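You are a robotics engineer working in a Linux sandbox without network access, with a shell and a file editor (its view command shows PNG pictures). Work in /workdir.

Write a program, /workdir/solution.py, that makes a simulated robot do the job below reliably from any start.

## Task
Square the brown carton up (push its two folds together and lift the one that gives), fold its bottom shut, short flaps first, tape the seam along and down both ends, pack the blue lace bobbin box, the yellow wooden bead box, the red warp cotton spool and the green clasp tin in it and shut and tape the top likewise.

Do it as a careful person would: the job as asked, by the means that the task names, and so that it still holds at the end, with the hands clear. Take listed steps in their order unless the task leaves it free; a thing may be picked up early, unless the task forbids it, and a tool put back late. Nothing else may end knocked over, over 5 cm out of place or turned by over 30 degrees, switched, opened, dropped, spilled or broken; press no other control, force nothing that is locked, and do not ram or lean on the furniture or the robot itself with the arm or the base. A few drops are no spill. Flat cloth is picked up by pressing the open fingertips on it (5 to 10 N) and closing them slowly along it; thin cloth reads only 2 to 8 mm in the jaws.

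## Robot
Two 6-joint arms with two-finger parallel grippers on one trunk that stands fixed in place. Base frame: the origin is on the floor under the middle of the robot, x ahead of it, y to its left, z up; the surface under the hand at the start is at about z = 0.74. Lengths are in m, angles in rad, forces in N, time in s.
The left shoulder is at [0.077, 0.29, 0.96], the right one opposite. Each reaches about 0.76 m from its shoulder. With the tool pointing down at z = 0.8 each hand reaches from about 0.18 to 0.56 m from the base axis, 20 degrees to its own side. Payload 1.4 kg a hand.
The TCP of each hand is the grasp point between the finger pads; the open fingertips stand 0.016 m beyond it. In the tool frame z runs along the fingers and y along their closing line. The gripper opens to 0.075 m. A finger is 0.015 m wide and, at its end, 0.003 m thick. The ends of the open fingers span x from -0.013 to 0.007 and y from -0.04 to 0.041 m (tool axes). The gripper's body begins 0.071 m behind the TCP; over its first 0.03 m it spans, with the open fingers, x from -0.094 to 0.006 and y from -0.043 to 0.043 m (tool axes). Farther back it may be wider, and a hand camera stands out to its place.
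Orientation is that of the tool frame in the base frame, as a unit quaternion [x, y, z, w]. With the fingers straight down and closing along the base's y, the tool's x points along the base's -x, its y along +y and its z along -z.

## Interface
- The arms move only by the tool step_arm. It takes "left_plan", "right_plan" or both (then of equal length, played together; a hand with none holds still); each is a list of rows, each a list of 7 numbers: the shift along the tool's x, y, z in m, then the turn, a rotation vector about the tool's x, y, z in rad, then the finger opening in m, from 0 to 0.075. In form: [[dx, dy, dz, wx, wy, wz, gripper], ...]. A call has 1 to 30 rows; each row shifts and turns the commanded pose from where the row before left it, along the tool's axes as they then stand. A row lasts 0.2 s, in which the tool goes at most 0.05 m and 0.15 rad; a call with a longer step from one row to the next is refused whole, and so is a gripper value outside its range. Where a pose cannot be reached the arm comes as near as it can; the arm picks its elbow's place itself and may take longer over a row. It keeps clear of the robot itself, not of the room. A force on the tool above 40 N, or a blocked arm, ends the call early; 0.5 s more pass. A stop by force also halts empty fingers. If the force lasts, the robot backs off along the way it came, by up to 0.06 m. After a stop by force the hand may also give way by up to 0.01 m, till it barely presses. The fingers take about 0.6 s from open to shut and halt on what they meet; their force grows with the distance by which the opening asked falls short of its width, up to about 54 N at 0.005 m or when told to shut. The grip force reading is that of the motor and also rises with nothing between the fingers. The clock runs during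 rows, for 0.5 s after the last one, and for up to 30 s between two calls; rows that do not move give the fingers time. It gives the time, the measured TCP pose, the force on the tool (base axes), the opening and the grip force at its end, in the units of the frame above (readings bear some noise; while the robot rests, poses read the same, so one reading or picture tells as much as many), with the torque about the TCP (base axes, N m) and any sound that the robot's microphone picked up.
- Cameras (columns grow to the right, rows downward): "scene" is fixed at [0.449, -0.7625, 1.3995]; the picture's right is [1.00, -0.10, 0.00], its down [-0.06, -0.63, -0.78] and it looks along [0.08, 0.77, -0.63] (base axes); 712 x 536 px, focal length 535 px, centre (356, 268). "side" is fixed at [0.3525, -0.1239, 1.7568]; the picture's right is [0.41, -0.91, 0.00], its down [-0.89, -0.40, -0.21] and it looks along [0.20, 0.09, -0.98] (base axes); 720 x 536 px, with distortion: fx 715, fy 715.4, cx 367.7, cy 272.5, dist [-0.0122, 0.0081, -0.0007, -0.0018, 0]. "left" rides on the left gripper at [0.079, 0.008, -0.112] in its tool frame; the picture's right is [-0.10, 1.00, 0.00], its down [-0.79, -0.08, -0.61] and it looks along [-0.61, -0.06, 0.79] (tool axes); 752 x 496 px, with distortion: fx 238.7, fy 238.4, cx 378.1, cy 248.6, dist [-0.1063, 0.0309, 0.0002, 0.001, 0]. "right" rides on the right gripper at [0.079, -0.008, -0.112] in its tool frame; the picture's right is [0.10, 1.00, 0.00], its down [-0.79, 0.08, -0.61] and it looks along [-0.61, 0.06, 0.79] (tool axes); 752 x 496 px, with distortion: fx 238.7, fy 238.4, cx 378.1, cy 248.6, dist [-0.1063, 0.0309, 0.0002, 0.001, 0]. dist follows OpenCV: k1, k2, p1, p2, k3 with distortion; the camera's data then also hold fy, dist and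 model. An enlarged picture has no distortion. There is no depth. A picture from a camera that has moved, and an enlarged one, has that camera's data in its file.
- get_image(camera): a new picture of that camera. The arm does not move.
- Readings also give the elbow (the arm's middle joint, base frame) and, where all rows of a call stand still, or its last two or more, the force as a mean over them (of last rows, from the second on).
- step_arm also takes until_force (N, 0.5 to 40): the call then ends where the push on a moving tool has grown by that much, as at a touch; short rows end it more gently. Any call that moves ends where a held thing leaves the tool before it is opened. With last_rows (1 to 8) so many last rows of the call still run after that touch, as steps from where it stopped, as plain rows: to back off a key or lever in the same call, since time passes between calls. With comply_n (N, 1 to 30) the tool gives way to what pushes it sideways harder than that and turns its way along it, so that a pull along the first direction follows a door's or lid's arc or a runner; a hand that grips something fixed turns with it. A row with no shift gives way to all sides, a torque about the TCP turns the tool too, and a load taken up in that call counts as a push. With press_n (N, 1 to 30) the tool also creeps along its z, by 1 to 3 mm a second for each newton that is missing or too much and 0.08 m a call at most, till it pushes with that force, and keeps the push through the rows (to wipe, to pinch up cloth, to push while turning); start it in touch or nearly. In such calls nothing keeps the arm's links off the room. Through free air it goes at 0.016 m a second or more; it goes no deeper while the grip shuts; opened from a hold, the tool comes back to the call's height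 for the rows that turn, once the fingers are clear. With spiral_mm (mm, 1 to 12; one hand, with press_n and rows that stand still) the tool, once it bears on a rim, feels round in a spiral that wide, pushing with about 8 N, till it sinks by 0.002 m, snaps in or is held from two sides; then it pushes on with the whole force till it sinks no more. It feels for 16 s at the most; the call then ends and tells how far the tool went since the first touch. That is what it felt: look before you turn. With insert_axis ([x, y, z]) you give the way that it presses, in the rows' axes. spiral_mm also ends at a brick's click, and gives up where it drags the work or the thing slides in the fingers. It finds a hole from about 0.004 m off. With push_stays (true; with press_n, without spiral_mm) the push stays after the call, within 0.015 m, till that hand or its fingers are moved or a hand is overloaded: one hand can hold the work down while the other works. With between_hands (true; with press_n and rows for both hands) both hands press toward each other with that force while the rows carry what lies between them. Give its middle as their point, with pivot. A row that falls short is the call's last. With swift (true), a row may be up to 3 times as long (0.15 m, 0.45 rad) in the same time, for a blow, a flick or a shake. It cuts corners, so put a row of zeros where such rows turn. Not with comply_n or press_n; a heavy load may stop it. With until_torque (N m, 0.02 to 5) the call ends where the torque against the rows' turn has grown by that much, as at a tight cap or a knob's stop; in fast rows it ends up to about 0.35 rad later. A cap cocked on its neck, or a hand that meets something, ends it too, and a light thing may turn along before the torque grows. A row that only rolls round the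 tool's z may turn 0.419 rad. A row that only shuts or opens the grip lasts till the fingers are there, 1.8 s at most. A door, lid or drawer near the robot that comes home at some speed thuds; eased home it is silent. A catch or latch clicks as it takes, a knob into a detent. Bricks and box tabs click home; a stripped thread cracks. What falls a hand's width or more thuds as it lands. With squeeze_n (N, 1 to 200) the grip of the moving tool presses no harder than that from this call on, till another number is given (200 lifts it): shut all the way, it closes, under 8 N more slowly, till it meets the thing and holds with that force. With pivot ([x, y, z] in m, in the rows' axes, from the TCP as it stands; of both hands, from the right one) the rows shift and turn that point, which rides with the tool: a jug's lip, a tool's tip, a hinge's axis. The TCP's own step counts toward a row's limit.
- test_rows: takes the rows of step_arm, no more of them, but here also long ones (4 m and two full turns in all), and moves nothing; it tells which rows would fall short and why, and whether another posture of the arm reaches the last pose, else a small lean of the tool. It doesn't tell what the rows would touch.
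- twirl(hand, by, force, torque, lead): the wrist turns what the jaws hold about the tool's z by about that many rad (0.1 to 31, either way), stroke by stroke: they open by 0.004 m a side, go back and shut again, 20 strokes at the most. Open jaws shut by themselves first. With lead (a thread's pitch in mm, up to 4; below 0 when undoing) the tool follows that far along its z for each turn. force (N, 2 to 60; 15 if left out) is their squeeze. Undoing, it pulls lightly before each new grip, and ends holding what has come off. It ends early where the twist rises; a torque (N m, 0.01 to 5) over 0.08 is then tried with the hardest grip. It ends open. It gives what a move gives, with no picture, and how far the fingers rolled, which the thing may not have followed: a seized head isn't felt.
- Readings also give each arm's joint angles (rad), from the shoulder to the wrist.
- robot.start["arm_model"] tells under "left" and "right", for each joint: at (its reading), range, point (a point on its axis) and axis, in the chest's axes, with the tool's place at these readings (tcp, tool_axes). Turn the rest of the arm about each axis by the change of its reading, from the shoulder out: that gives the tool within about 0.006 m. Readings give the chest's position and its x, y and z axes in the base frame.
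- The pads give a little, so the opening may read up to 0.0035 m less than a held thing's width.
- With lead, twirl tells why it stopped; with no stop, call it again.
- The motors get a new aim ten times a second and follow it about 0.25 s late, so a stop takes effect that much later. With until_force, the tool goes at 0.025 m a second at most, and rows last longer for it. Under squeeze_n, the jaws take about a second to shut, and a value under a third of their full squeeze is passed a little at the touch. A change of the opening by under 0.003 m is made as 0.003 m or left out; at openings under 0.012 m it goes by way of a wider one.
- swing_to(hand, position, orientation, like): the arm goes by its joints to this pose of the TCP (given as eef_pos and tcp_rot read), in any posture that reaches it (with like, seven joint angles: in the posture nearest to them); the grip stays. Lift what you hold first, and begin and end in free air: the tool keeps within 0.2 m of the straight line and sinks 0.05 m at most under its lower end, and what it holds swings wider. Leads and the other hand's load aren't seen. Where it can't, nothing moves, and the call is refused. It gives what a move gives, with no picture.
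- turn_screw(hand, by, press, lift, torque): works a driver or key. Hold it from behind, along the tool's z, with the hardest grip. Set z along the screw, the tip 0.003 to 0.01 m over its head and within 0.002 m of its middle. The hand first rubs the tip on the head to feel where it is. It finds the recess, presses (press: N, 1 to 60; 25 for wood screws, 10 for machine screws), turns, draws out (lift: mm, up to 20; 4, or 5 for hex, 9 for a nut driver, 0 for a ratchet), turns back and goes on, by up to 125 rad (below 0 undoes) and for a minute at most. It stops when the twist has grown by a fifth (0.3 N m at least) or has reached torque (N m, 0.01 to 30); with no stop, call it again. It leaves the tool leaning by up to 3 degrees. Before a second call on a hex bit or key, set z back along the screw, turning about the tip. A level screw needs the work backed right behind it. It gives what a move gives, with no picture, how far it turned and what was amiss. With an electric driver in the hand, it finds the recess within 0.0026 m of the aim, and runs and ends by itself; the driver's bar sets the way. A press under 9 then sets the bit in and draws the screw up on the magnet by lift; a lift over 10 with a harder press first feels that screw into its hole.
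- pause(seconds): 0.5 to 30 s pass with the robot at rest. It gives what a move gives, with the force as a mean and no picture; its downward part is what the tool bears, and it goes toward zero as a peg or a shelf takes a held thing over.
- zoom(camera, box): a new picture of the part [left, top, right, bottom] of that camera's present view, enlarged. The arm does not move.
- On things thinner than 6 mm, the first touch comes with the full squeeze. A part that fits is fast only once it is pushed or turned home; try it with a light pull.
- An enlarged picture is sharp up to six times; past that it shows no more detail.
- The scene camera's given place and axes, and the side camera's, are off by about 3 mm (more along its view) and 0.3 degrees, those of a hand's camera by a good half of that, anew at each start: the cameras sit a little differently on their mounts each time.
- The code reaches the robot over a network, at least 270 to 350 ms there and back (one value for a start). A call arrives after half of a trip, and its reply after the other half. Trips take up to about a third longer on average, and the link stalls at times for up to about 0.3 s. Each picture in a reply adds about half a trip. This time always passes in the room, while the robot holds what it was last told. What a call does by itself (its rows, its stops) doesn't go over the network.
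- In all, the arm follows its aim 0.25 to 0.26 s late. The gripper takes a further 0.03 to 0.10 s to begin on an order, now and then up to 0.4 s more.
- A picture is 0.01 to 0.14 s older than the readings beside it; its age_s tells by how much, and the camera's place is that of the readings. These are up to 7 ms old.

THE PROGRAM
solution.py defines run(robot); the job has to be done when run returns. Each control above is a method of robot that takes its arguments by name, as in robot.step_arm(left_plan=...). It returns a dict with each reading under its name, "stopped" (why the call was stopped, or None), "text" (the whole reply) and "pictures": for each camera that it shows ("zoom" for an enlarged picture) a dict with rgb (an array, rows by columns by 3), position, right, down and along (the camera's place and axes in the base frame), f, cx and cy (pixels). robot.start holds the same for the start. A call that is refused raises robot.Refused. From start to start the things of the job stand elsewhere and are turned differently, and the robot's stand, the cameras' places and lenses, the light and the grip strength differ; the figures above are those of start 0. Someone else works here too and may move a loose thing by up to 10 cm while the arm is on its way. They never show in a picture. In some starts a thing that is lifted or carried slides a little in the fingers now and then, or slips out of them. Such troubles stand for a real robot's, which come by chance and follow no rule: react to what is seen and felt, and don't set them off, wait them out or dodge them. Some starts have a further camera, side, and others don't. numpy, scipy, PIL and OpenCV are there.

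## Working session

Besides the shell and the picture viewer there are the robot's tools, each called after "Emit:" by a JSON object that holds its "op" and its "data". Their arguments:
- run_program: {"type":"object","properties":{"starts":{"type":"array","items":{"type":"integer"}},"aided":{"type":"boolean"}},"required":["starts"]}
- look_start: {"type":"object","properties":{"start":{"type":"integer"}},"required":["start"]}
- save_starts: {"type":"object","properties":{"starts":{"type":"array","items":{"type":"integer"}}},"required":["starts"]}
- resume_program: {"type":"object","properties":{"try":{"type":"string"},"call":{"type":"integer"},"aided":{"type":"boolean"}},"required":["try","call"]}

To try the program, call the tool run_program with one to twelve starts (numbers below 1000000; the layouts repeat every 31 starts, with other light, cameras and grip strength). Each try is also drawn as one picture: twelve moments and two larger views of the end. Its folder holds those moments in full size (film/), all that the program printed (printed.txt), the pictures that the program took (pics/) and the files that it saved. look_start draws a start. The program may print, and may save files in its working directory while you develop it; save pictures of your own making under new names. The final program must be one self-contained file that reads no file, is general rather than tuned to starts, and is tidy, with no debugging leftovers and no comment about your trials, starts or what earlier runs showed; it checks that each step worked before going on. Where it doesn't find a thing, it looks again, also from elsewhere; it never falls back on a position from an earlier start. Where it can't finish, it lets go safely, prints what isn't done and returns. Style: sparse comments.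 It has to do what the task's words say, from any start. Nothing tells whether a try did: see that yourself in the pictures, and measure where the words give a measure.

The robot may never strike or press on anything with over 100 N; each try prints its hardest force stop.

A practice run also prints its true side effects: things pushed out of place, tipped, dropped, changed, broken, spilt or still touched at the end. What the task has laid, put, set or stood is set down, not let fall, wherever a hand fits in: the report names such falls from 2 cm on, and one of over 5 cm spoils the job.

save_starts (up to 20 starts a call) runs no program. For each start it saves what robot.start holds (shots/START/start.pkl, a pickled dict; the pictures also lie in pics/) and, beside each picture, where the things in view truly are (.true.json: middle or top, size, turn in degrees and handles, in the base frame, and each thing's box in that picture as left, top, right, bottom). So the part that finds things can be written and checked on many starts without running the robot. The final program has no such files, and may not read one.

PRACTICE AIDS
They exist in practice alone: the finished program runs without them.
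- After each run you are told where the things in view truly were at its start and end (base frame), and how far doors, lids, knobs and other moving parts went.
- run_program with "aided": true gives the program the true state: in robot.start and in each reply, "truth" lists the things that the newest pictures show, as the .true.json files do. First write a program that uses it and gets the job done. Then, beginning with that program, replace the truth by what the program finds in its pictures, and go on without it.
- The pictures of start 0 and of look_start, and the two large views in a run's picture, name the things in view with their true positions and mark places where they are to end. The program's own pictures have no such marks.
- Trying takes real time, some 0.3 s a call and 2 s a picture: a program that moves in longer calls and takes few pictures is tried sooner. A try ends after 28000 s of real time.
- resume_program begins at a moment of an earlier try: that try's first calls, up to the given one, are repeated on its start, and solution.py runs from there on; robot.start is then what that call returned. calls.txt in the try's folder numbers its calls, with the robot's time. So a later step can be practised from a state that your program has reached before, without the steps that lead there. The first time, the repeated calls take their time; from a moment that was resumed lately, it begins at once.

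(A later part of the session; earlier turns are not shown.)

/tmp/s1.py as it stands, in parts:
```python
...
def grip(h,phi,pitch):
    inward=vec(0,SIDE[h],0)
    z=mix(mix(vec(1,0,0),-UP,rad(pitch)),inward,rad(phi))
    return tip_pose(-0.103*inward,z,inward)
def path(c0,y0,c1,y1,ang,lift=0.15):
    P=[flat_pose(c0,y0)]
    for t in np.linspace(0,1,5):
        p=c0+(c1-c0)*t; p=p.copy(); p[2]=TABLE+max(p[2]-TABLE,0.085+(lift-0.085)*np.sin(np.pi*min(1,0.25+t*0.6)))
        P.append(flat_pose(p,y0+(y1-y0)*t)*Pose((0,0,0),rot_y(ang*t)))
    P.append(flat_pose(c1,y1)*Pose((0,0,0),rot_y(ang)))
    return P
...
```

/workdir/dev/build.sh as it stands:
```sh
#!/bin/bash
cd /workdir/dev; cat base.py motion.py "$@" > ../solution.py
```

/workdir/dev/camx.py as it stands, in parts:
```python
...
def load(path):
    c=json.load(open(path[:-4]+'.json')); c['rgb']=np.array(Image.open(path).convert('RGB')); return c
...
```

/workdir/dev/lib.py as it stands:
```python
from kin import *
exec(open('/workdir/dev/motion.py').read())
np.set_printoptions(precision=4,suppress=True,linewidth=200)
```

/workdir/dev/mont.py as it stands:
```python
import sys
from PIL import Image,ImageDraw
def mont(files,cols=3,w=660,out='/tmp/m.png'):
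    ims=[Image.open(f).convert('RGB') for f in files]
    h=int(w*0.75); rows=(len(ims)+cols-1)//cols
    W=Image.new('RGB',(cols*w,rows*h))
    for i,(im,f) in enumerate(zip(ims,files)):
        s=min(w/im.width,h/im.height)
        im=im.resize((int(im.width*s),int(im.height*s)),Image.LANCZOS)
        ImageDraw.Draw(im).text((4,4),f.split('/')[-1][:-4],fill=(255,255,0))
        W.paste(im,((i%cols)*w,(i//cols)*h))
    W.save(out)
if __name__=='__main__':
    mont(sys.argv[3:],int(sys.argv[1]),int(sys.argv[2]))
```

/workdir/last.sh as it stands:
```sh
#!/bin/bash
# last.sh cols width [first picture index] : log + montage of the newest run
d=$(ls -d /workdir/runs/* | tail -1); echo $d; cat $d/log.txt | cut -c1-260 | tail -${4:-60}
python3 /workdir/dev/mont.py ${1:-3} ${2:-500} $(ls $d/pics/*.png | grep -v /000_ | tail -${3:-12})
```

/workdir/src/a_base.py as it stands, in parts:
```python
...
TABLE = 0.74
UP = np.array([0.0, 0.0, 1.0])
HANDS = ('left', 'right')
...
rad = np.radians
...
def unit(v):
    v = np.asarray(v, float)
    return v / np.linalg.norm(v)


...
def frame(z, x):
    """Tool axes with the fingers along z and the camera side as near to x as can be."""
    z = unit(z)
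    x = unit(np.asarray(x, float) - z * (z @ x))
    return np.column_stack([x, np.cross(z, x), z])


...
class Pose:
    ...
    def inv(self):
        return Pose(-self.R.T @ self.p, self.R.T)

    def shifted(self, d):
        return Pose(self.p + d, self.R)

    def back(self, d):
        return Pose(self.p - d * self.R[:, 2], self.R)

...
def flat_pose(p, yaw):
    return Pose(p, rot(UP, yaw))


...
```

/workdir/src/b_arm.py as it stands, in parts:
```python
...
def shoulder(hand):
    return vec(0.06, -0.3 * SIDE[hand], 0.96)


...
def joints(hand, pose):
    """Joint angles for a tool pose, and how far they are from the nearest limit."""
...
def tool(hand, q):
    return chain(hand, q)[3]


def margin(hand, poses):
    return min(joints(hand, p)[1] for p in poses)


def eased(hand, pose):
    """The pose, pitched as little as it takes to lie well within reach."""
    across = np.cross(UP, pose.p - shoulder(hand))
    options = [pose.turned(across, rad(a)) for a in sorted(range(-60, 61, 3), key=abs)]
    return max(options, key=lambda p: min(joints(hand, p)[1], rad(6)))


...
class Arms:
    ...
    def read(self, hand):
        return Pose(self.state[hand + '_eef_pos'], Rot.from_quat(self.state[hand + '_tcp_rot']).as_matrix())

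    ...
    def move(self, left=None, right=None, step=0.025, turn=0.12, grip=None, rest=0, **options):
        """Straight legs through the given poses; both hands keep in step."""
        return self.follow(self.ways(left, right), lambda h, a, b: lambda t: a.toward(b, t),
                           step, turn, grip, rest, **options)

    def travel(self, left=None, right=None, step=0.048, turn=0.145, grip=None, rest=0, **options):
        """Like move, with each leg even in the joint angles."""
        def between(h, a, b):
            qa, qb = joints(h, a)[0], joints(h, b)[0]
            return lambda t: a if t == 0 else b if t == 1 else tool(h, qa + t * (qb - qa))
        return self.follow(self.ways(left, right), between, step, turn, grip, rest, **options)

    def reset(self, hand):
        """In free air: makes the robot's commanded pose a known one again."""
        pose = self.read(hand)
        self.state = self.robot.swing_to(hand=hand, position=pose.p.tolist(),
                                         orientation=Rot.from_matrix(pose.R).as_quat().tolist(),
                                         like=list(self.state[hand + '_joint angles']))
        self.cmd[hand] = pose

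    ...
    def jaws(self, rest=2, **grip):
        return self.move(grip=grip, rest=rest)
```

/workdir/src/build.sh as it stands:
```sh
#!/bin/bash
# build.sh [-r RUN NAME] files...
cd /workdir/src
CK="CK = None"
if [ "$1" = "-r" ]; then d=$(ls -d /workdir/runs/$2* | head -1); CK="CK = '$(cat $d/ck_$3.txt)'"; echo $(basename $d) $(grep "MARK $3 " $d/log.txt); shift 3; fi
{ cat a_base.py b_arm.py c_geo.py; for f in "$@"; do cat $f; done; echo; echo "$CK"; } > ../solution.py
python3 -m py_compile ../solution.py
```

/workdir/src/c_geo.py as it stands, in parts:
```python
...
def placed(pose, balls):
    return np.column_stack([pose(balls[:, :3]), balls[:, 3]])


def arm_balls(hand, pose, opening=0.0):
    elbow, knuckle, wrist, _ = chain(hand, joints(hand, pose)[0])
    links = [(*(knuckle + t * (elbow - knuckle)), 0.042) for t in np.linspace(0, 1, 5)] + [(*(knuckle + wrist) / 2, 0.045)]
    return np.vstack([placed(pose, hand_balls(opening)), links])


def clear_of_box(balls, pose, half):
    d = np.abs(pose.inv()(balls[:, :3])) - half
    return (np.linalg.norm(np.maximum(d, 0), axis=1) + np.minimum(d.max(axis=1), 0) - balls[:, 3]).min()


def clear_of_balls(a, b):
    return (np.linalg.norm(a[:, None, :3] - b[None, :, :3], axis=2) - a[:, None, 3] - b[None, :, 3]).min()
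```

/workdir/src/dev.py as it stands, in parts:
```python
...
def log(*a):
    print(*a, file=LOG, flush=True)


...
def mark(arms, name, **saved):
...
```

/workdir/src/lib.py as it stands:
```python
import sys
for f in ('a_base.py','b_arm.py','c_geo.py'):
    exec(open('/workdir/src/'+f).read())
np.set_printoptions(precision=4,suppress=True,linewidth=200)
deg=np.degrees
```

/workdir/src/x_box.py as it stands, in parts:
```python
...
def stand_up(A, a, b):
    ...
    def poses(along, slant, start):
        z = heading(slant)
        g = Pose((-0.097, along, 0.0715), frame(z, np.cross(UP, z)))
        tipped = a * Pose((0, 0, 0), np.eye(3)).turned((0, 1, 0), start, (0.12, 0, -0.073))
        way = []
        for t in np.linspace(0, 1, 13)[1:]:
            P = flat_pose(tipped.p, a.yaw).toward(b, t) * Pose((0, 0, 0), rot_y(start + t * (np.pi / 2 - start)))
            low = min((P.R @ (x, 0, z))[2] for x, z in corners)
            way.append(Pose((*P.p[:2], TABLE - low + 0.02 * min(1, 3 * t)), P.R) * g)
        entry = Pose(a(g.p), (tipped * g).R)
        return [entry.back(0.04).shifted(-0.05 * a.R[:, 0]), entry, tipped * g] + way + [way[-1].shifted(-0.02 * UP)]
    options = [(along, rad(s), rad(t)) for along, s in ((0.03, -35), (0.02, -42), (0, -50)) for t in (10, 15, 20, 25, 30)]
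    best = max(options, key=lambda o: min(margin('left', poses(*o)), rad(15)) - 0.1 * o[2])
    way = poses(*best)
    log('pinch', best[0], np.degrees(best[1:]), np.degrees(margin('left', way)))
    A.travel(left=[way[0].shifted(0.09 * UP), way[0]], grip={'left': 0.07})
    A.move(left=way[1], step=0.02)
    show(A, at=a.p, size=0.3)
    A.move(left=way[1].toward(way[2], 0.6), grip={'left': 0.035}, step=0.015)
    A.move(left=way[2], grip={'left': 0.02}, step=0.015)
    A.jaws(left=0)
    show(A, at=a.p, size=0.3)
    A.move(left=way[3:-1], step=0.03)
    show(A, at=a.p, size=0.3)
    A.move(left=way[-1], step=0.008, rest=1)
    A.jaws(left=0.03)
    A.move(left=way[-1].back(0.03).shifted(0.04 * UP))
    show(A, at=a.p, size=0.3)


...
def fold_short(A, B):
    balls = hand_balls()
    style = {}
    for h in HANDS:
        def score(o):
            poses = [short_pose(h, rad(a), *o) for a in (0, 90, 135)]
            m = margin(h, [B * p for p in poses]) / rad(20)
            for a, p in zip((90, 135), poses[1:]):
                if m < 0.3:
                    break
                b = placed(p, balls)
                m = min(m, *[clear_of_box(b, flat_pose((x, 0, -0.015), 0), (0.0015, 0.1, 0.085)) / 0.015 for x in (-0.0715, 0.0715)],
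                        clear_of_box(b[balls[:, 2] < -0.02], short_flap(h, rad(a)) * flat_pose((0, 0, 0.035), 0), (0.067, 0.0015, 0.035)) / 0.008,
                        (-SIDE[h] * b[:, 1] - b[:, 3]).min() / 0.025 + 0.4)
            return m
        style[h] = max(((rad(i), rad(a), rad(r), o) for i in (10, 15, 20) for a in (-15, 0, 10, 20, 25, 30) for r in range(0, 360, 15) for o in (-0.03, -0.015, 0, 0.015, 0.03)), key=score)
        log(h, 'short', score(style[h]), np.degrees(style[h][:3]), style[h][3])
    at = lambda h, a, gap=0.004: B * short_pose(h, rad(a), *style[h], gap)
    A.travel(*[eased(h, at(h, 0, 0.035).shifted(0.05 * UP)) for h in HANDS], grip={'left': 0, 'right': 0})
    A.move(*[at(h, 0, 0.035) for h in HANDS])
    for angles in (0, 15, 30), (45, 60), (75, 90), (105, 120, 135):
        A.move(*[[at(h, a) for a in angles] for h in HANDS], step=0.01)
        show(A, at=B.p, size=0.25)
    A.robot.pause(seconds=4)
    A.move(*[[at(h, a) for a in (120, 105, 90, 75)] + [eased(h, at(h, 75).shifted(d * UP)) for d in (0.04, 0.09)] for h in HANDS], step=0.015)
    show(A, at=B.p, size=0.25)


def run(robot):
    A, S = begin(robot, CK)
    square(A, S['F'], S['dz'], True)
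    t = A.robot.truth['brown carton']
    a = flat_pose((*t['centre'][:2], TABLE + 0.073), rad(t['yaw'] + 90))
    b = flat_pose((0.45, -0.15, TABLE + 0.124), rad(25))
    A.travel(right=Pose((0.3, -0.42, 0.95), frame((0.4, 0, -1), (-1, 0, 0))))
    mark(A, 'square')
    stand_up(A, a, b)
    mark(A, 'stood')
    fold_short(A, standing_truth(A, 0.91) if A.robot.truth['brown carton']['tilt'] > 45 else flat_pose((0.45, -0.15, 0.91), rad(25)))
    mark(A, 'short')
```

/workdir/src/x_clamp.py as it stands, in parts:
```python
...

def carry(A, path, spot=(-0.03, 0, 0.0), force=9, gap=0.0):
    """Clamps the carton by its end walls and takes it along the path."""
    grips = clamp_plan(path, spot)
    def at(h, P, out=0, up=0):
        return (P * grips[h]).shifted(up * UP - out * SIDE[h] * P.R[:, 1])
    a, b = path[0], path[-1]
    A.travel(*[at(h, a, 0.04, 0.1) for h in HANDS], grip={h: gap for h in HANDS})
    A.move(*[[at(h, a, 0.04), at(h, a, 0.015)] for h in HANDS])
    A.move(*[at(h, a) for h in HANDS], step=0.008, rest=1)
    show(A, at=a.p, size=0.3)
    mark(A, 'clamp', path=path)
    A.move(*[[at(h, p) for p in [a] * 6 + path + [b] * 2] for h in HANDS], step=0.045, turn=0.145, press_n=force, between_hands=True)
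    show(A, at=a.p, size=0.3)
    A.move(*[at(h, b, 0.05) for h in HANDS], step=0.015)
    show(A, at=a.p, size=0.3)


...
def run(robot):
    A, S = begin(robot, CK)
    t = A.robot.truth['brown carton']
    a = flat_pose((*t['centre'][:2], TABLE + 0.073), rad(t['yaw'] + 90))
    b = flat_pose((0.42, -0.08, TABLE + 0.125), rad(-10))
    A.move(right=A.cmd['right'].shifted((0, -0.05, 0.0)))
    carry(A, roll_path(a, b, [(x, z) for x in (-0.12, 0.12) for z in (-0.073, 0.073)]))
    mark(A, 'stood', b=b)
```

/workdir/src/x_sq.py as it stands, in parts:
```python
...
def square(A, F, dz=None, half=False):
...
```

```bash
cd /workdir; ./last.sh 4 380 11 60
```

```text
/workdir/runs/028_start24
#20 t34 l [432 18 758] e[-2 3 4|0 1 -0] F[1 6 6] o0.0 
#20 t34 r [441 -211 892] e[1 -19 14|-5 -1 1] F[-1 -5 12] o45.0 
#21 t36 l [430 127 957] e[-1 -0 -2|-1 0 -0] F[4 -1 -1] o0.0 
#22 t39 r [436 -101 852] e[0 -13 12|-3 0 1] F[-3 -4 8] o45.0 
   PIC24 bb=0 bt=0 bw=45 fb=0 ft=0 lb=-0 lw=135 rb=0 rt=-0 rw=135 carton[0.438, -0.085, 0.741] -88.0 0
#25 t70 r [442 -231 946] e[0 -0 -1|-0 0 -0] F[1 0 -1] o45.0 
   PIC26 bb=0 bt=0 bw=88 fb=0 lb=-0 lt=-0 lw=92 rb=0 rt=-0 rw=92 carton[0.438, -0.085, 0.741] -88.0 0
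#27 t73 r [300 -420 950] e[-0 0 0|-0 0 0] F[2 -1 0] o45.0 
== MARK square call 27
pinch 0 [-50.  20.] 8.127202218113034
#28 t79 l [265 -59 894] e[-1 1 1|-1 0 0] F[-1 -0 2] o70.5 
#29 t81 l [340 -88 888] e[-1 1 3|-1 0 0] F[-2 2 2] o70.5 
   PIC30 bb=0 bt=0 bw=106 fb=1 ft=0 lb=0 lt=-0 lw=74 rb=0 rw=74 carton[0.423, -0.078, 0.741] -81.0 0
#31 t83 l [376 -85 920] e[-2 2 -4|0 1 0] F[-0 -0 -3] o34.8 
#32 t85 l [402 -84 945] e[-2 3 -5|-0 1 0] F[-0 0 -3] o33.8 
#33 t86 l [402 -84 946] e[-2 3 -5|-0 1 0] F[-0 -0 -3] o33.8 
   PIC34 bb=3 bt=0 bw=111 fb=1 ft=0 lb=-0 lt=-0 lw=69 rb=0 rw=69 carton[0.466, -0.068, 0.79] -79.0 7
#35 t90 l [514 -118 985] e[-1 1 3|-0 -1 -0] F[-7 4 -4] o33.5 
   PIC36 bb=3 bt=0 bw=114 fb=1 ft=1 lb=-0 lt=-0 lw=66 rb=0 rw=66 carton[0.421, -0.149, 0.869] -54.0 74
#37 t92 l [510 -123 969] e[-5 -3 7|-2 1 -1] F[4 -1 6] o33.3 
#38 t94 l [510 -123 969] e[-5 -4 7|-2 1 -1] F[-5 4 1] o33.3 
#39 t95 l [502 -98 1019] e[-3 1 -2|0 1 -0] F[1 -0 -2] o33.3 
   PIC40 bb=4 bt=0 bw=118 fb=1 ft=1 lb=-0 lt=-0 lw=62 rb=0 rw=62 carton[0.408, -0.127, 0.909] -50.0 76
#41 t97 r [300 -420 950] e[-0 0 0|-0 0 0] F[1 -1 0] o45.0 
== MARK stood call 41
left short 1.010919080566019 [ 20.  10. 180.] -0.03
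right short 0.7986985212361499 [ 10.  30. 180.] 0
#42 t102 l [362 -24 1021] e[-1 1 -1|0 0 -0] F[3 -2 2] o33.3 
#42 t102 r [558 -230 1021] e[0 -1 1|0 -0 -0] F[-8 0 -3] o0.0 
#43 t103 l [363 -27 981] e[1 -1 9|-1 -1 -0] F[1 0 15] o33.3 
#43 t103 r [556 -229 972] e[-2 -1 1|0 0 -0] F[3 -1 1] o0.0 
#44 t106 l [391 -65 970] e[-7 4 3|-0 1 -0] F[-3 4 4] o33.0 
#44 t106 r [522 -185 965] e[-0 -0 -1|0 0 0] F[6 0 2] o0.0 
   PIC45 bb=-10 bt=-12 bw=111 fb=1 lb=-6 lt=-0 lw=69 rb=0 rt=7 rw=69 carton[0.409, -0.184, 0.887] 50.0 76
#46 t108 l [408 -88 958] e[-3 -3 8|-2 1 1] F[-2 4 6] o33.0 
#46 t108 r [509 -170 948] e[-1 -0 -1|0 0 0] F[1 -1 -1] o0.0 
   PIC47 bb=-24 bt=-13 bw=119 fb=1 lb=-1 lt=-0 lw=61 rb=0 rt=9 rw=61 carton[0.388, -0.21, 0.88] 48.0 70
#48 t110 l [412 -94 938] e[-4 -2 13|-3 1 2] F[1 4 12] o33.0 
#48 t110 r [506 -173 924] e[1 -11 -0|-2 -1 1] F[3 -7 4] o0.0 
   PIC49 bb=-33 bt=-23 bw=126 fb=1 lb=1 lt=-0 lw=54 rb=0 rt=16 rw=54 carton[0.372, -0.212, 0.871] 52.0 65
#50 t113 l [414 -91 906] e[5 -8 17|-5 0 5] F[4 -1 15] o33.5 
#50 t113 r [503 -183 885] e[-9 -12 -3|-3 2 0] F[-3 -6 3] o0.0 
   PIC51 bb=-58 bt=-22 bw=133 fb=3 lb=-1 lt=-0 lw=47 rb=0 rt=17 rw=47 carton[0.346, -0.201, 0.849] 61.0 56
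#53 t122 l [413 -87 1030] e[-2 2 1|-0 0 -0] F[-5 5 -4] o33.0 
#53 t122 r [507 -167 1028] e[1 -2 1|-0 -0 -0] F[-5 0 -3] o0.0 
   PIC54 bb=-33 bt=-12 bw=87 fb=1 ft=1 lb=-1 lt=-0 lw=93 rb=0 rw=93 carton[0.413, -0.189, 0.883] 44.0 67
#55 t123 r [507 -167 1028] e[1 -2 1|-0 -0 -0] F[-5 -1 -2] o0.0 
== MARK short call 55
```

View /tmp/m.png

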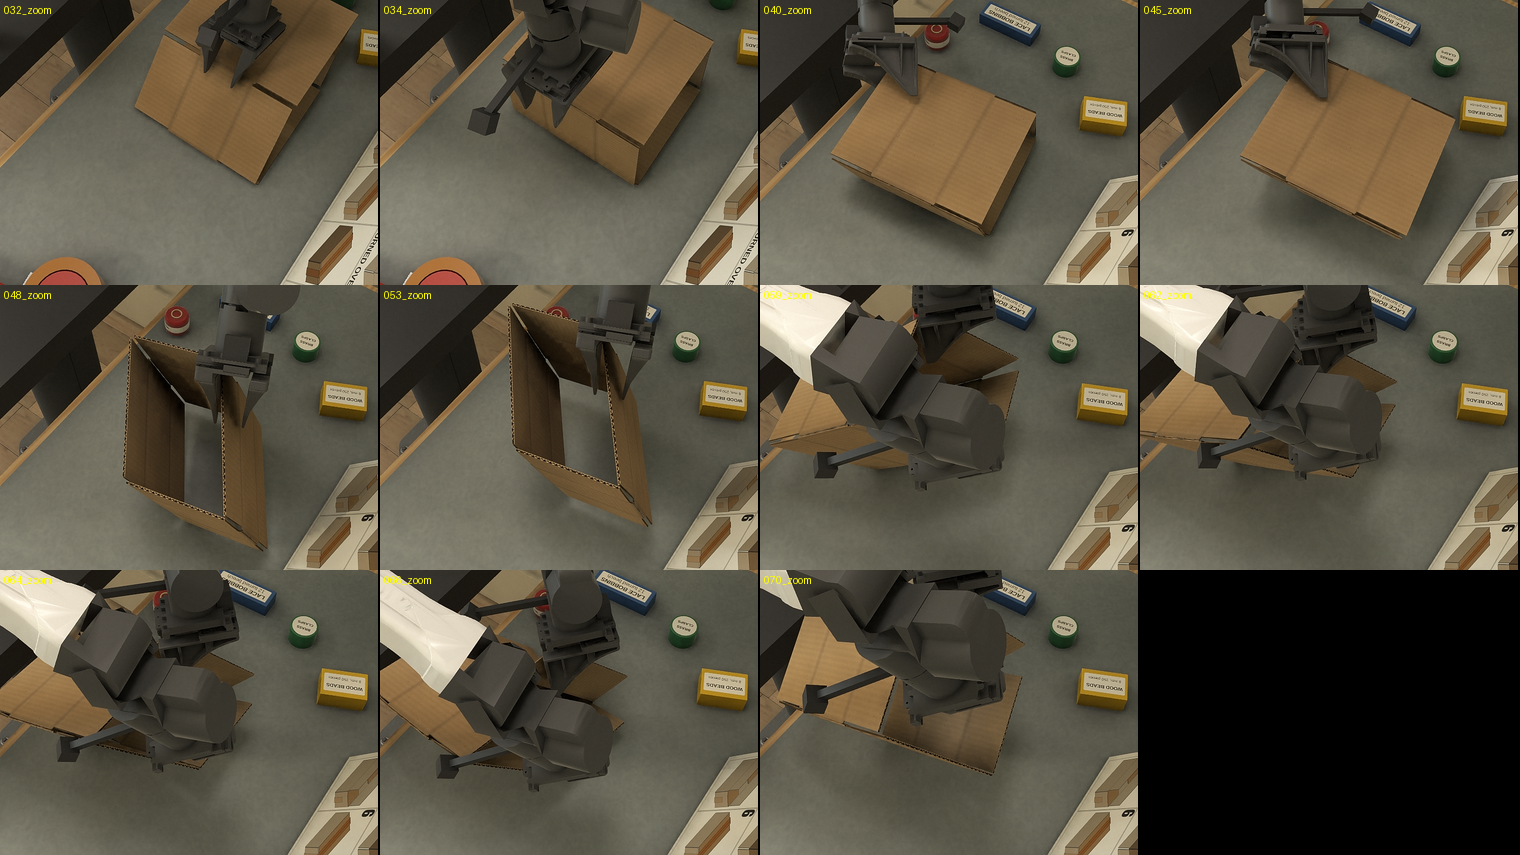

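```bash
cd /workdir; python3 - <<'E'
from PIL import Image
d='runs/028_start24/pics/'
a=Image.open(d+'040_zoom.png'); print(a.size)
W,H=a.size
def crop(f,x0,y0,x1,y1):
    i=Image.open(f); W,H=i.size
    return i.crop((int(x0*W),int(y0*H),int(x1*W),int(y1*H))).resize((700,560),Image.LANCZOS)
ims=[crop(d+'040_zoom.png',.12,0,.62,.533),crop(d+'048_zoom.png',.3,.05,.8,.583),crop('runs/027_start24/pics/061_zoom.png',.35,.05,.85,.583),crop('runs/027_start24/pics/058_zoom.png',.35,.15,.85,.683)]
m=Image.new('RGB',(1400,1120))
for k,i in enumerate(ims): m.paste(i.point(lambda v:min(255,int(255*(v/255)**0.7))),(700*(k%2),560*(k//2)))
m.save('/tmp/m.png')
E
```

```text
(712, 536)
```

View /tmp/m.png

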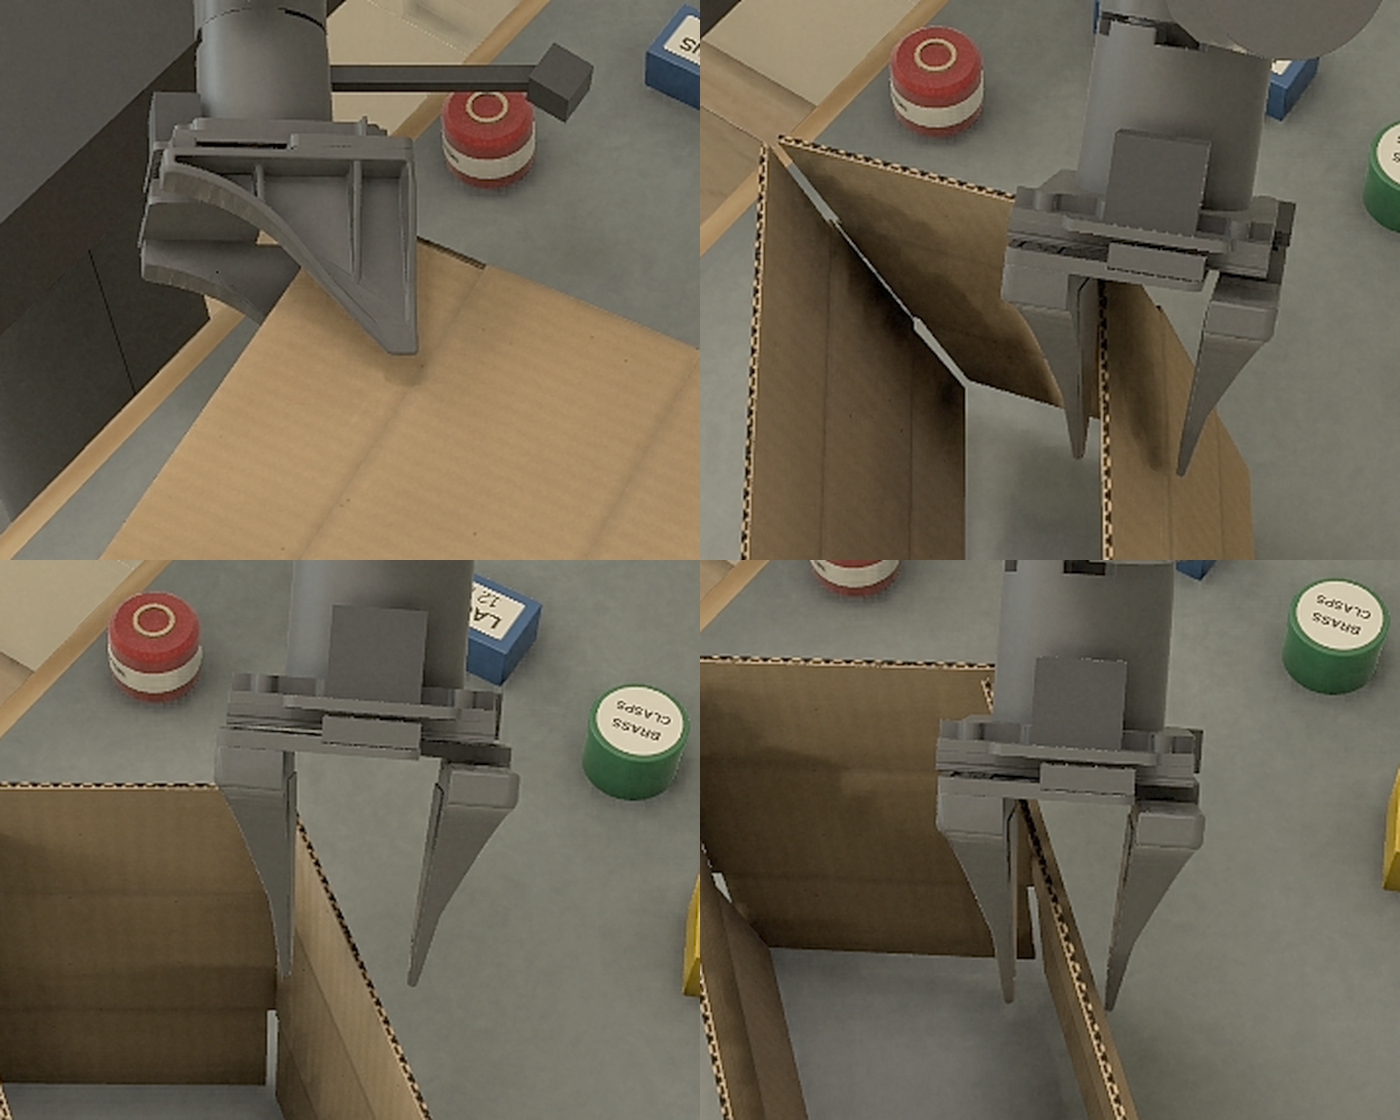

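```bash
cd /workdir/src; cat > /tmp/s6.py <<'E'
import sys,pickle; sys.path.insert(0,'/workdir/src')
from lib import *
R=pickle.load(open('/workdir/runs/028_start24/rec.pkl','rb'))
C={n:Pose(*c['left']) for n,c,s in R}
box=flat_pose((0.438,-0.085,0.813),rad(2)); half=(0.12,0.103,0.073)
a,b,c=C[27],C[28],C[29]
b1=b.shifted(0.09*UP)
for u,v in((a,b1),(b1,b)):
    qa,qb=joints('left',u)[0],joints('left',v)[0]
    print(deg(qa),deg(qb))
    for t in np.linspace(0,1,9):
        P=tool('left',qa+t*(qb-qa)); B=arm_balls('left',P,0.07)
        d=[clear_of_box(x[None],box,half) for x in B]; k=int(np.argmin(d))
        print(round(t,2),P.p,round(min(d),3),k,P.inv()(B[k,:3]))
E
python3 /tmp/s6.py
```

```text
[15.5015 34.2492 67.0572 72.5438 70.932  18.2537] [ 75.1765   0.286  147.3099 -43.5843 114.7674 -68.4525]
0.0 [0.4307 0.1273 0.9592] 0.1 1 [-0.011 -0.037  0.013]
0.12 [0.431  0.0944 0.9363] 0.06 1 [-0.011 -0.037  0.013]
0.25 [0.4282 0.0596 0.9212] 0.026 0 [ 0.005 -0.037  0.013]
0.38 [0.4197 0.0242 0.9146] 0.01 0 [ 0.005 -0.037  0.013]
0.5 [ 0.4035 -0.0093  0.9165] 0.004 0 [ 0.005 -0.037  0.013]
0.62 [ 0.3786 -0.0377  0.926 ] 0.007 0 [ 0.005 -0.037  0.013]
0.75 [ 0.3458 -0.0575  0.9416] 0.018 0 [ 0.005 -0.037  0.013]
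0.88 [ 0.3071 -0.0657  0.9614] 0.04 0 [ 0.005 -0.037  0.013]
1.0 [ 0.2659 -0.0604  0.9833] 0.076 0 [ 0.005 -0.037  0.013]
[ 75.1765   0.286  147.3099 -43.5843 114.7674 -68.4525] [ 75.1765  24.4139 152.2514 -72.6538 114.7674 -68.4525]
0.0 [ 0.2659 -0.0604  0.9833] 0.076 0 [ 0.005 -0.037  0.013]
0.12 [ 0.2665 -0.0627  0.9717] 0.068 0 [ 0.005 -0.037  0.013]
0.25 [ 0.2669 -0.0644  0.9601] 0.06 0 [ 0.005 -0.037  0.013]
0.38 [ 0.2672 -0.0654  0.9485] 0.054 0 [ 0.005 -0.037  0.013]
0.5 [ 0.2673 -0.0656  0.9371] 0.051 0 [ 0.005 -0.037  0.013]
0.62 [ 0.2672 -0.0653  0.9258] 0.049 0 [ 0.005 -0.037  0.013]
0.75 [ 0.2669 -0.0643  0.9147] 0.049 0 [ 0.005 -0.037  0.013]
0.88 [ 0.2665 -0.0626  0.9039] 0.05 0 [ 0.005 -0.037  0.013]
1.0 [ 0.2659 -0.0604  0.8933] 0.045 15 [0.005 0.037 0.013]
```

```bash
cd /workdir/src; cat >> c_geo.py <<'E'


def clear_of_room(balls, boxes):
    return min([(balls[:, 2] - balls[:, 3]).min() - TABLE] + [clear_of_box(balls, *b) for b in boxes])


def route(hand, start, goal, boxes, other, opening, load=None):
    """Poses to pass on the way, even in the joint angles, that keep clear of the boxes and the other arm."""
    def room(pose):
        balls = arm_balls(hand, pose, opening)
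        if load is not None:
            balls = np.vstack([balls, placed(pose, load)])
        return min(clear_of_room(balls, boxes), clear_of_balls(balls, other))

    ends = [(p.p, room(p)) for p in (start, goal)]

    def worst(way):
        q = [joints(hand, p)[0] for p in [start] + way]
        found = 1.0
        for a, b in zip(q, q[1:]):
            for t in np.linspace(0, 1, 3 + int(np.abs(b - a).max() / 0.12))[1:]:
                pose = tool(hand, a + t * (b - a))
                need = min([0.035] + [c + 0.25 * np.linalg.norm(pose.p - p) - 0.004 for p, c in ends])
                found = min(found, room(pose) - need)
        return found

    def lifted(pose, up, home):
        return eased(hand, pose.shifted(up * UP + home * unit((shoulder(hand) - pose.p) * (1, 1, 0))))

    options = [[goal]]
    for up, home in (0.05, 0), (0.1, 0), (0.15, 0.03), (0.2, 0.06), (0.1, 0.1), (0.25, 0.1):
        top = max(start.p[2], goal.p[2]) + up - 0.05
        a, b = [lifted(p, max(top - p.p[2], up / 2), home) for p in (start, goal)]
        middle = lifted(tool(hand, (joints(hand, start)[0] + joints(hand, goal)[0]) / 2), up, home)
        options += [w for w in ([middle, goal], [a, goal], [b, goal], [a, b, goal], [a, middle, b, goal]) if margin(hand, w[:-1]) > 0]
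    best, most = None, -1.0
    for way in options:
        found = worst(way)
        if found > most:
            best, most = way, found
        if most >= 0:
            break
    return best, most


def go(A, boxes, grip=None, load=None, **goals):
    """Takes the hands through free air to their goals."""
    ways = {}
    for h, goal in goals.items():
        other = HANDS[1 - HANDS.index(h)]
        balls = np.vstack([arm_balls(other, p, A.grip[other]) for p in (A.cmd[other], goals.get(other, A.cmd[other]))])
        ways[h], room = route(h, A.cmd[h], goal, boxes, balls, max(A.grip[h], (grip or {}).get(h, 0)), load)
        log('   route', h, len(ways[h]), round(room, 3))
    return A.travel(**ways, grip=grip)
E
python3 - <<'E'
s=open('x_box.py').read()
s=s.replace("g = Pose((-0.097, along, 0.0715)","g = Pose((-0.106, along, 0.0715)")
s=s.replace("((0.03, -35), (0.02, -42), (0, -50)) for t in (10, 15, 20, 25, 30)]","((0.03, -35), (0.02, -42), (0, -50)) for t in (10, 15, 20, 25, 30)]")
s=s.replace("A.travel(left=[way[0].shifted(0.09 * UP), way[0]], grip={'left': 0.07})","go(A, [(a, (0.125, 0.11, 0.075))], left=way[0], grip={'left': 0.07})")
s=s.replace("A.jaws(left=0.03)","A.jaws(left=0.045)")
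s=s.replace("A.travel(*[eased(h, at(h, 0, 0.035).shifted(0.05 * UP)) for h in HANDS], grip={'left': 0, 'right': 0})\n    A.move(*[at(h, 0, 0.035) for h in HANDS])",
 "go(A, [(B.shifted(-0.05 * UP), (0.075, 0.105, 0.12))], **{h: at(h, 0, 0.035) for h in HANDS}, grip={'left': 0, 'right': 0})")
s=s.replace("A.move(left=way[-1].back(0.03).shifted(0.04 * UP))","A.move(left=eased('left', way[-1].back(0.03).shifted(0.04 * UP)))")
s=s.replace("    square(A, S['F'], S['dz'], True)\n","").replace("""    A.travel(right=Pose((0.3, -0.42, 0.95), frame((0.4, 0, -1), (-1, 0, 0))))
    mark(A, 'square')
""","")
open('x_box.py','w').write(s)
E
./build.sh -r 028 square dev.py x_sq.py x_box.py; python3 fake.py 24; grep -E "route|pinch" /tmp/fake/log.txt
```

```text
028_start24 == MARK square call 27
== MARK stood call 41
== MARK short call 54
#54 t41 r [456 -210 1029] e[0 0 -0|0 0 -0] F[0 -1 -0] o0.0 ['']
pinch 0 [-50.  15.] 5.899963469045288
   route left 3 0.005
   route left 2 0.004
   route right 1 0.004
```

Emit:
{"op": "resume_program", "data": {"try": "028_start24", "call": 27, "aided": true}}

```text
start 24: the program ran to its end; ended at 125 s after 27 calls; force stops 0; side effects: none; picture: runs/029_start24/film.png
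truly, at the start (base frame, m): brown carton middle [0.395, -0.1, 0.741], turned -90.0 degrees; blue lace bobbin box middle [0.352, 0.221, 0.754], turned -176.0 degrees; brown carton inside top [0.35, -0.1, 0.813], turned -90.0 degrees; yellow wooden bead box middle [0.601, 0.135, 0.758], turned -154.0 degrees; red warp cotton spool middle [0.259, 0.109, 0.761], turned -59.0 degrees; green clasp tin middle [0.489, 0.201, 0.757], turned -168.0 degrees; brown carton left bottom flap middle [0.313, -0.07, 0.747], turned to 0.0 degrees (shut 90.0, open 0.0); brown carton front bottom flap middle [0.31, -0.1, 0.741], turned to 0.0 degrees (shut 90.0, open 0.0); brown carton left wall middle [0.395, -0.07, 0.747], turned to 2.0 degrees (shut 90.0, open 0.0); brown carton back bottom flap middle [0.309, -0.24, 0.75], turned to 0.0 degrees (shut 90.0, open 0.0); brown carton back wall middle [0.395, -0.24, 0.75], turned to 178.0 degrees (shut 90.0, open 0.0); brown carton left top flap middle [0.477, -0.07, 0.747], turned to 0.0 degrees (shut 90.0, open 0.0); brown carton front top flap middle [0.48, -0.1, 0.741], turned to 0.0 degrees (shut 90.0, open 0.0); brown carton back top flap middle [0.48, -0.24, 0.75], turned to 0.0 degrees (shut 90.0, open 0.0); red tape gun middle [0.414, -0.486, 0.769], turned 10.0 degrees; door lever middle [0.089, 0.522, 1.021], turned to -0.0 degrees (shut 0.0, open 40.0)
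truly, at the end (base frame, m): brown carton middle [0.546, -0.073, 0.741], turned -88.0 degrees; blue lace bobbin box middle [0.352, 0.221, 0.754], turned -176.0 degrees; brown carton inside top [0.502, -0.075, 0.813], turned -88.0 degrees; yellow wooden bead box middle [0.601, 0.135, 0.758], turned -154.0 degrees; red warp cotton spool middle [0.259, 0.109, 0.761], turned -59.0 degrees; green clasp tin middle [0.489, 0.201, 0.757], turned -168.0 degrees; brown carton back bottom flap middle [0.465, -0.097, 0.897], turned to -23.7 degrees (shut 90.0, open 0.0); brown carton back wall middle [0.547, -0.094, 0.883], turned to 98.5 degrees (shut 90.0, open 0.0); brown carton right bottom flap middle [0.468, -0.188, 0.812], turned to 0.0 degrees (shut 90.0, open 0.0); brown carton left bottom flap middle [0.461, 0.015, 0.813], turned to -0.0 degrees (shut 90.0, open 0.0); brown carton right wall middle [0.55, -0.185, 0.812], turned to 81.5 degrees (shut 90.0, open 0.0); brown carton back top flap middle [0.632, -0.091, 0.883], turned to 0.0 degrees (shut 90.0, open 0.0); brown carton left wall middle [0.543, 0.018, 0.813], turned to 81.5 degrees (shut 90.0, open 0.0); brown carton front bottom flap middle [0.461, -0.076, 0.742], turned to 0.8 degrees (shut 90.0, open 0.0); brown carton right top flap middle [0.632, -0.182, 0.812], turned to 0.2 degrees (shut 90.0, open 0.0); brown carton left top flap middle [0.625, 0.02, 0.813], turned to 1.1 degrees (shut 90.0, open 0.0)
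truly, parts that move: brown carton left bottom flap turns from 90 (shut) to 0 (open) degrees: 0 at the start, 0 to 0 on the way, -0 at the end; brown carton front bottom flap turns from 90 (shut) to 0 (open) degrees: 0 at the start, 0 to 0.8 on the way, 0.8 at the end; brown carton left wall turns from 90 (shut) to 0 (open) degrees: 2 at the start, 2 to 135 on the way, 81.5 at the end; brown carton back bottom flap turns from 90 (shut) to 0 (open) degrees: 0 at the start, -64.9 to 0.1 on the way, -23.7 at the end; brown carton back wall turns from 90 (shut) to 0 (open) degrees: 178 at the start, 45 to 178 on the way, 98.5 at the end; brown carton left top flap turns from 90 (shut) to 0 (open) degrees: 0 at the start, 0 to 1.2 on the way, 1.1 at the end; brown carton front top flap turns from 90 (shut) to 0 (open) degrees: 0 at the start, 0 to 0.2 on the way, 0.2 at the end; brown carton back top flap turns from 90 (shut) to 0 (open) degrees: 0 at the start, 0 to 0 on the way, 0 at the end
```

```bash
cd /workdir; ./last.sh 3 450 9 60
```

```text
/workdir/runs/029_start24
pinch 0 [-50.  15.] 5.899963469045288
   route left 3 0.005
#28 t80 l [256 -67 923] e[0 -7 32|-1 1 -0] F[1 0 -3] o70.5 ["stopped in row 27 (left hand): the arm was blocked (arm near the robot's body); the commanded pose is now the "]
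#29 t82 l [332 -88 885] e[0 1 0|0 0 0] F[-1 1 3] o70.5 
   PIC30 bb=0 bt=0 bw=88 fb=0 lb=-0 lt=-0 lw=92 rb=0 rt=-0 rw=92 carton[0.438, -0.085, 0.741] -88.0 0
#31 t84 l [359 -87 916] e[-0 1 -1|0 0 0] F[0 -0 -4] o35.4 
#32 t85 l [377 -85 934] e[-0 2 -4|0 0 0] F[-1 0 -3] o30.7 
#33 t87 l [377 -86 935] e[-0 2 -3|0 0 0] F[-0 0 -2] o30.7 
   PIC34 bb=-1 bt=0 bw=95 fb=0 lb=-0 lt=-0 lw=85 rb=0 rt=-0 rw=85 carton[0.451, -0.096, 0.77] -89.0 12
#35 t88 l [380 -88 944] e[-135 31 -47|18 -72 -19] F[1 -0 -2] o2.1 ['stopped in row 1 (left hand): the held thing left the tool; the commanded pose is now the measured one']
   PIC36 bb=-4 bt=0 bw=96 fb=0 lb=-0 lt=-0 lw=84 rb=0 rt=-0 rw=84 carton[0.442, -0.081, 0.768] -96.0 13
#37 t93 l [516 -126 984] e[2 -7 13|-2 -2 -1] F[-8 3 4] o2.1 
#38 t96 l [517 -129 989] e[2 -9 18|-2 -2 -1] F[-6 5 -2] o45.5 ["left hand out of reach, approached as far as the arm can: row 1 (row 1: the arm can't take that pose from this"]
#39 t97 l [502 -89 1011] e[-3 10 -19|0 0 0] F[6 -5 2] o45.5 
   PIC40 bb=-31 bt=0 bw=96 lb=-0 lt=1 lw=84 rb=0 rt=0 rw=84 carton[0.532, -0.078, 0.742] -83.0 0 pe gun[0.414, -0.486, 0.769] 10.0 0
#41 t99 r [300 -420 950] e[-0 0 0|-0 0 0] F[1 0 0] o45.0 
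== MARK stood call 41
left short 1.010919080566019 [ 20.  10. 180.] -0.03
right short 0.9045823661366182 [ 10.  20. 180.] -0.015
   route left 2 0.004
   route right 1 0.004
#42 t104 l [357 -25 956] e[-4 10 -16|-0 0 0] F[0 -1 2] o0.0 
#42 t104 r [490 -285 970] e[-0 -0 -1|-0 0 1] F[-4 0 -1] o0.0 
#43 t107 l [382 -78 951] e[-2 9 -16|-0 -0 -0] F[-3 5 -1] o0.0 
#43 t107 r [464 -232 964] e[-2 1 -3|0 1 1] F[4 0 1] o0.0 
   PIC44 bb=-31 bt=0 bw=96 fb=1 lb=-0 lt=1 lw=84 rb=0 rt=0 rw=84 carton[0.532, -0.078, 0.742] -83.0 0
#45 t109 l [389 -95 934] e[-4 10 -17|-0 0 -0] F[-5 6 -1] o0.0 
#45 t109 r [456 -214 948] e[-2 1 -3|0 1 1] F[2 0 1] o0.0 
   PIC46 bb=-31 bt=0 bw=96 fb=1 lb=-0 lt=1 lw=84 rb=0 rt=0 rw=84 carton[0.532, -0.078, 0.742] -83.0 0
#47 t112 l [392 -103 911] e[-4 9 -15|-0 0 -0] F[1 0 1] o0.0 
#47 t112 r [452 -206 924] e[-2 1 -2|0 1 1] F[2 0 2] o0.0 
   PIC48 bb=-29 bt=0 bw=96 fb=1 lb=-0 lt=1 lw=84 rb=0 rt=0 rw=84 carton[0.532, -0.078, 0.741] -83.0 0
#49 t114 l [387 -93 871] e[-4 8 -18|-0 0 -0] F[3 -5 2] o0.0 
#49 t114 r [457 -217 888] e[-2 1 -1|-0 1 -0] F[-1 0 2] o0.0 
   PIC50 bb=-15 bt=0 bw=98 fb=1 lb=-0 lt=1 lw=82 rb=0 rt=0 rw=82 carton[0.546, -0.073, 0.741] -88.0 0
#52 t123 l [393 -100 1009] e[-2 9 -20|0 0 0] F[1 -3 0] o0.0 
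#52 t123 r [454 -208 1027] e[-1 2 -1|0 0 0] F[-5 -1 -3] o0.0 
   PIC53 bb=-24 bt=0 bw=98 fb=1 lb=-0 lt=1 lw=82 rb=0 rt=0 rw=82 carton[0.546, -0.073, 0.741] -88.0 0
#54 t124 r [454 -208 1027] e[-1 2 -1|0 0 0] F[-4 -1 -3] o0.0 
== MARK short call 54
```

View /tmp/m.png

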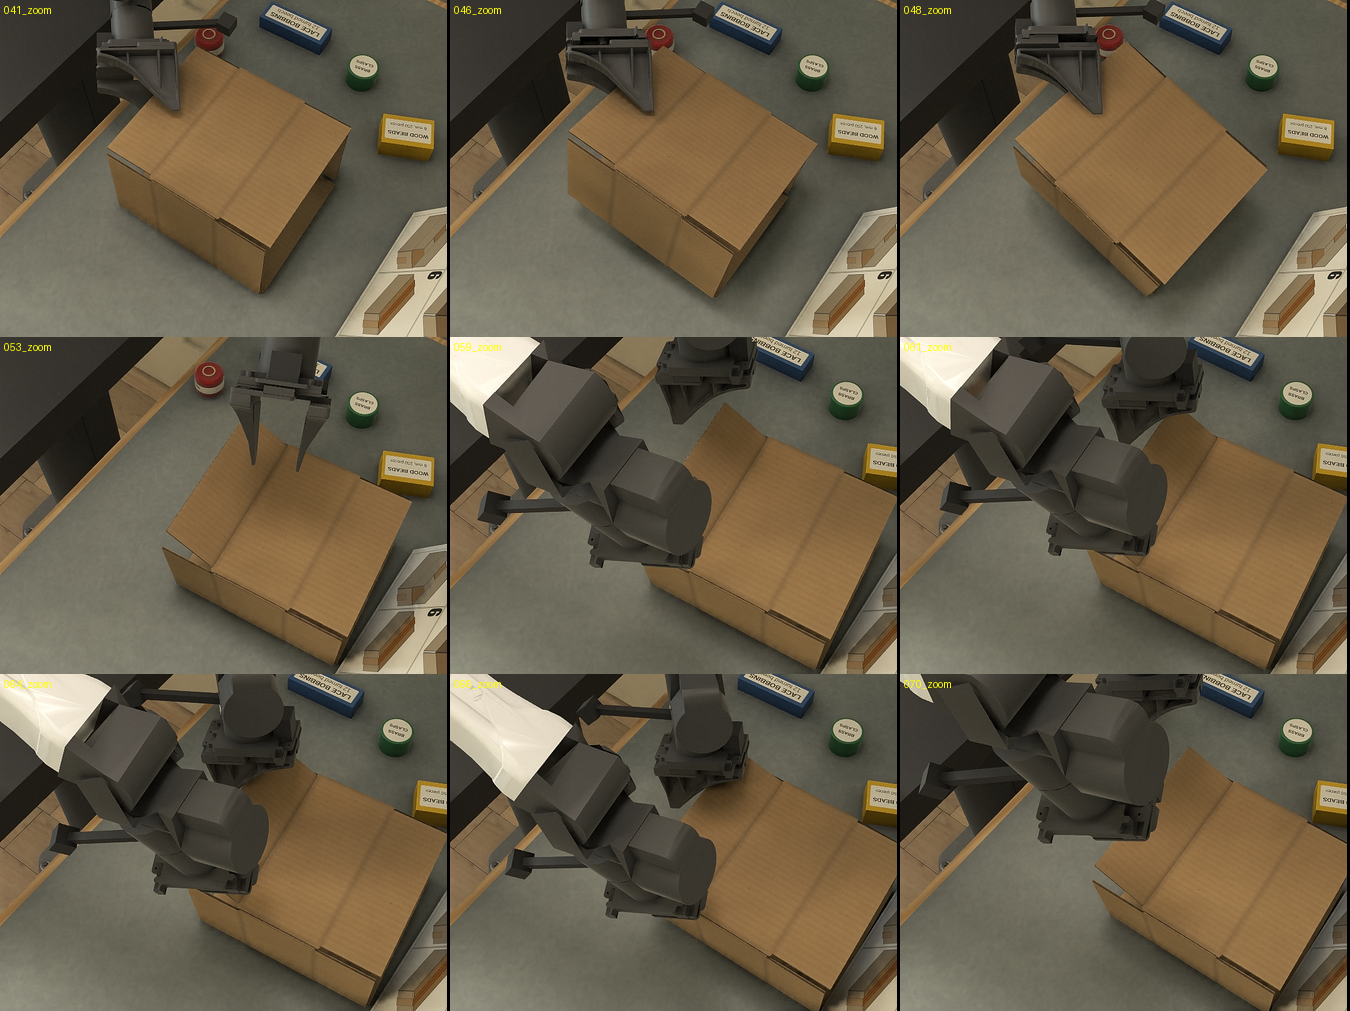

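```bash
cd /workdir/src; cp x_box.py x_pinch.py; python3 - <<'E'
s=open('x_clamp.py').read()
s=s.replace("spot=(-0.03, 0, 0.0), force=9, gap=0.0","spot=(0.0, 0, 0.005), force=10, gap=0.035")
s=s.replace("A.travel(*[at(h, a, 0.04, 0.1) for h in HANDS], grip={h: gap for h in HANDS})\n    A.move(*[[at(h, a, 0.04), at(h, a, 0.015)] for h in HANDS])",
"go(A, [(a, (0.125, 0.11, 0.075))], **{h: at(h, a, 0.04) for h in HANDS}, grip={h: gap for h in HANDS})\n    A.move(*[at(h, a, 0.015) for h in HANDS])")
s=s.replace("[a] * 6 + path + [b] * 2","[a] * 6 + path + [b] * 1").replace("    A.move(right=A.cmd['right'].shifted((0, -0.05, 0.0)))\n","")
s=s.replace("a, b = path[0], path[-1]\n","a, b = path[0], path[-1]\n")
open('x_clamp.py','w').write(s)
E
./build.sh -r 028 square dev.py x_clamp.py; python3 fake.py 24; grep -E "route|clamp" /tmp/fake/log.txt
```

```text
028_start24 == MARK square call 27
== MARK clamp call 32
   !!MARGIN left -3.7 row 3 [ 8. 66. 54. 92. 39. 88.]
== MARK stood call 37
#37 t17 r [401 -246 875] e[0 0 0|-0 -0 0] F[0 -1 -0] o35.0 ['']
left clamp 4.908917839628783 (52, 30)
right clamp 11.284712486700654 (46, 30)
   route left 2 0.002
   route right 1 0.004
== MARK clamp call 32
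```

```bash
cd /workdir/src; python3 - <<'E'
s=open('x_clamp.py').read()
s=s.replace("    A.move(*[at(h, b, 0.05) for h in HANDS], step=0.015)\n","    A.move(*[eased(h, at(h, b, 0.05)) for h in HANDS], step=0.015)\n    for h in HANDS:\n        A.reset(h)\n")
open('x_clamp.py','w').write(s)
E
./build.sh -r 028 square dev.py x_clamp.py; python3 fake.py 24
```

```text
028_start24 == MARK square call 27
== MARK clamp call 32
== MARK stood call 39
#39 t17 r [401 -246 875] e[0 0 0|0 0 0] F[0 -1 -0] o35.0 ['']
```

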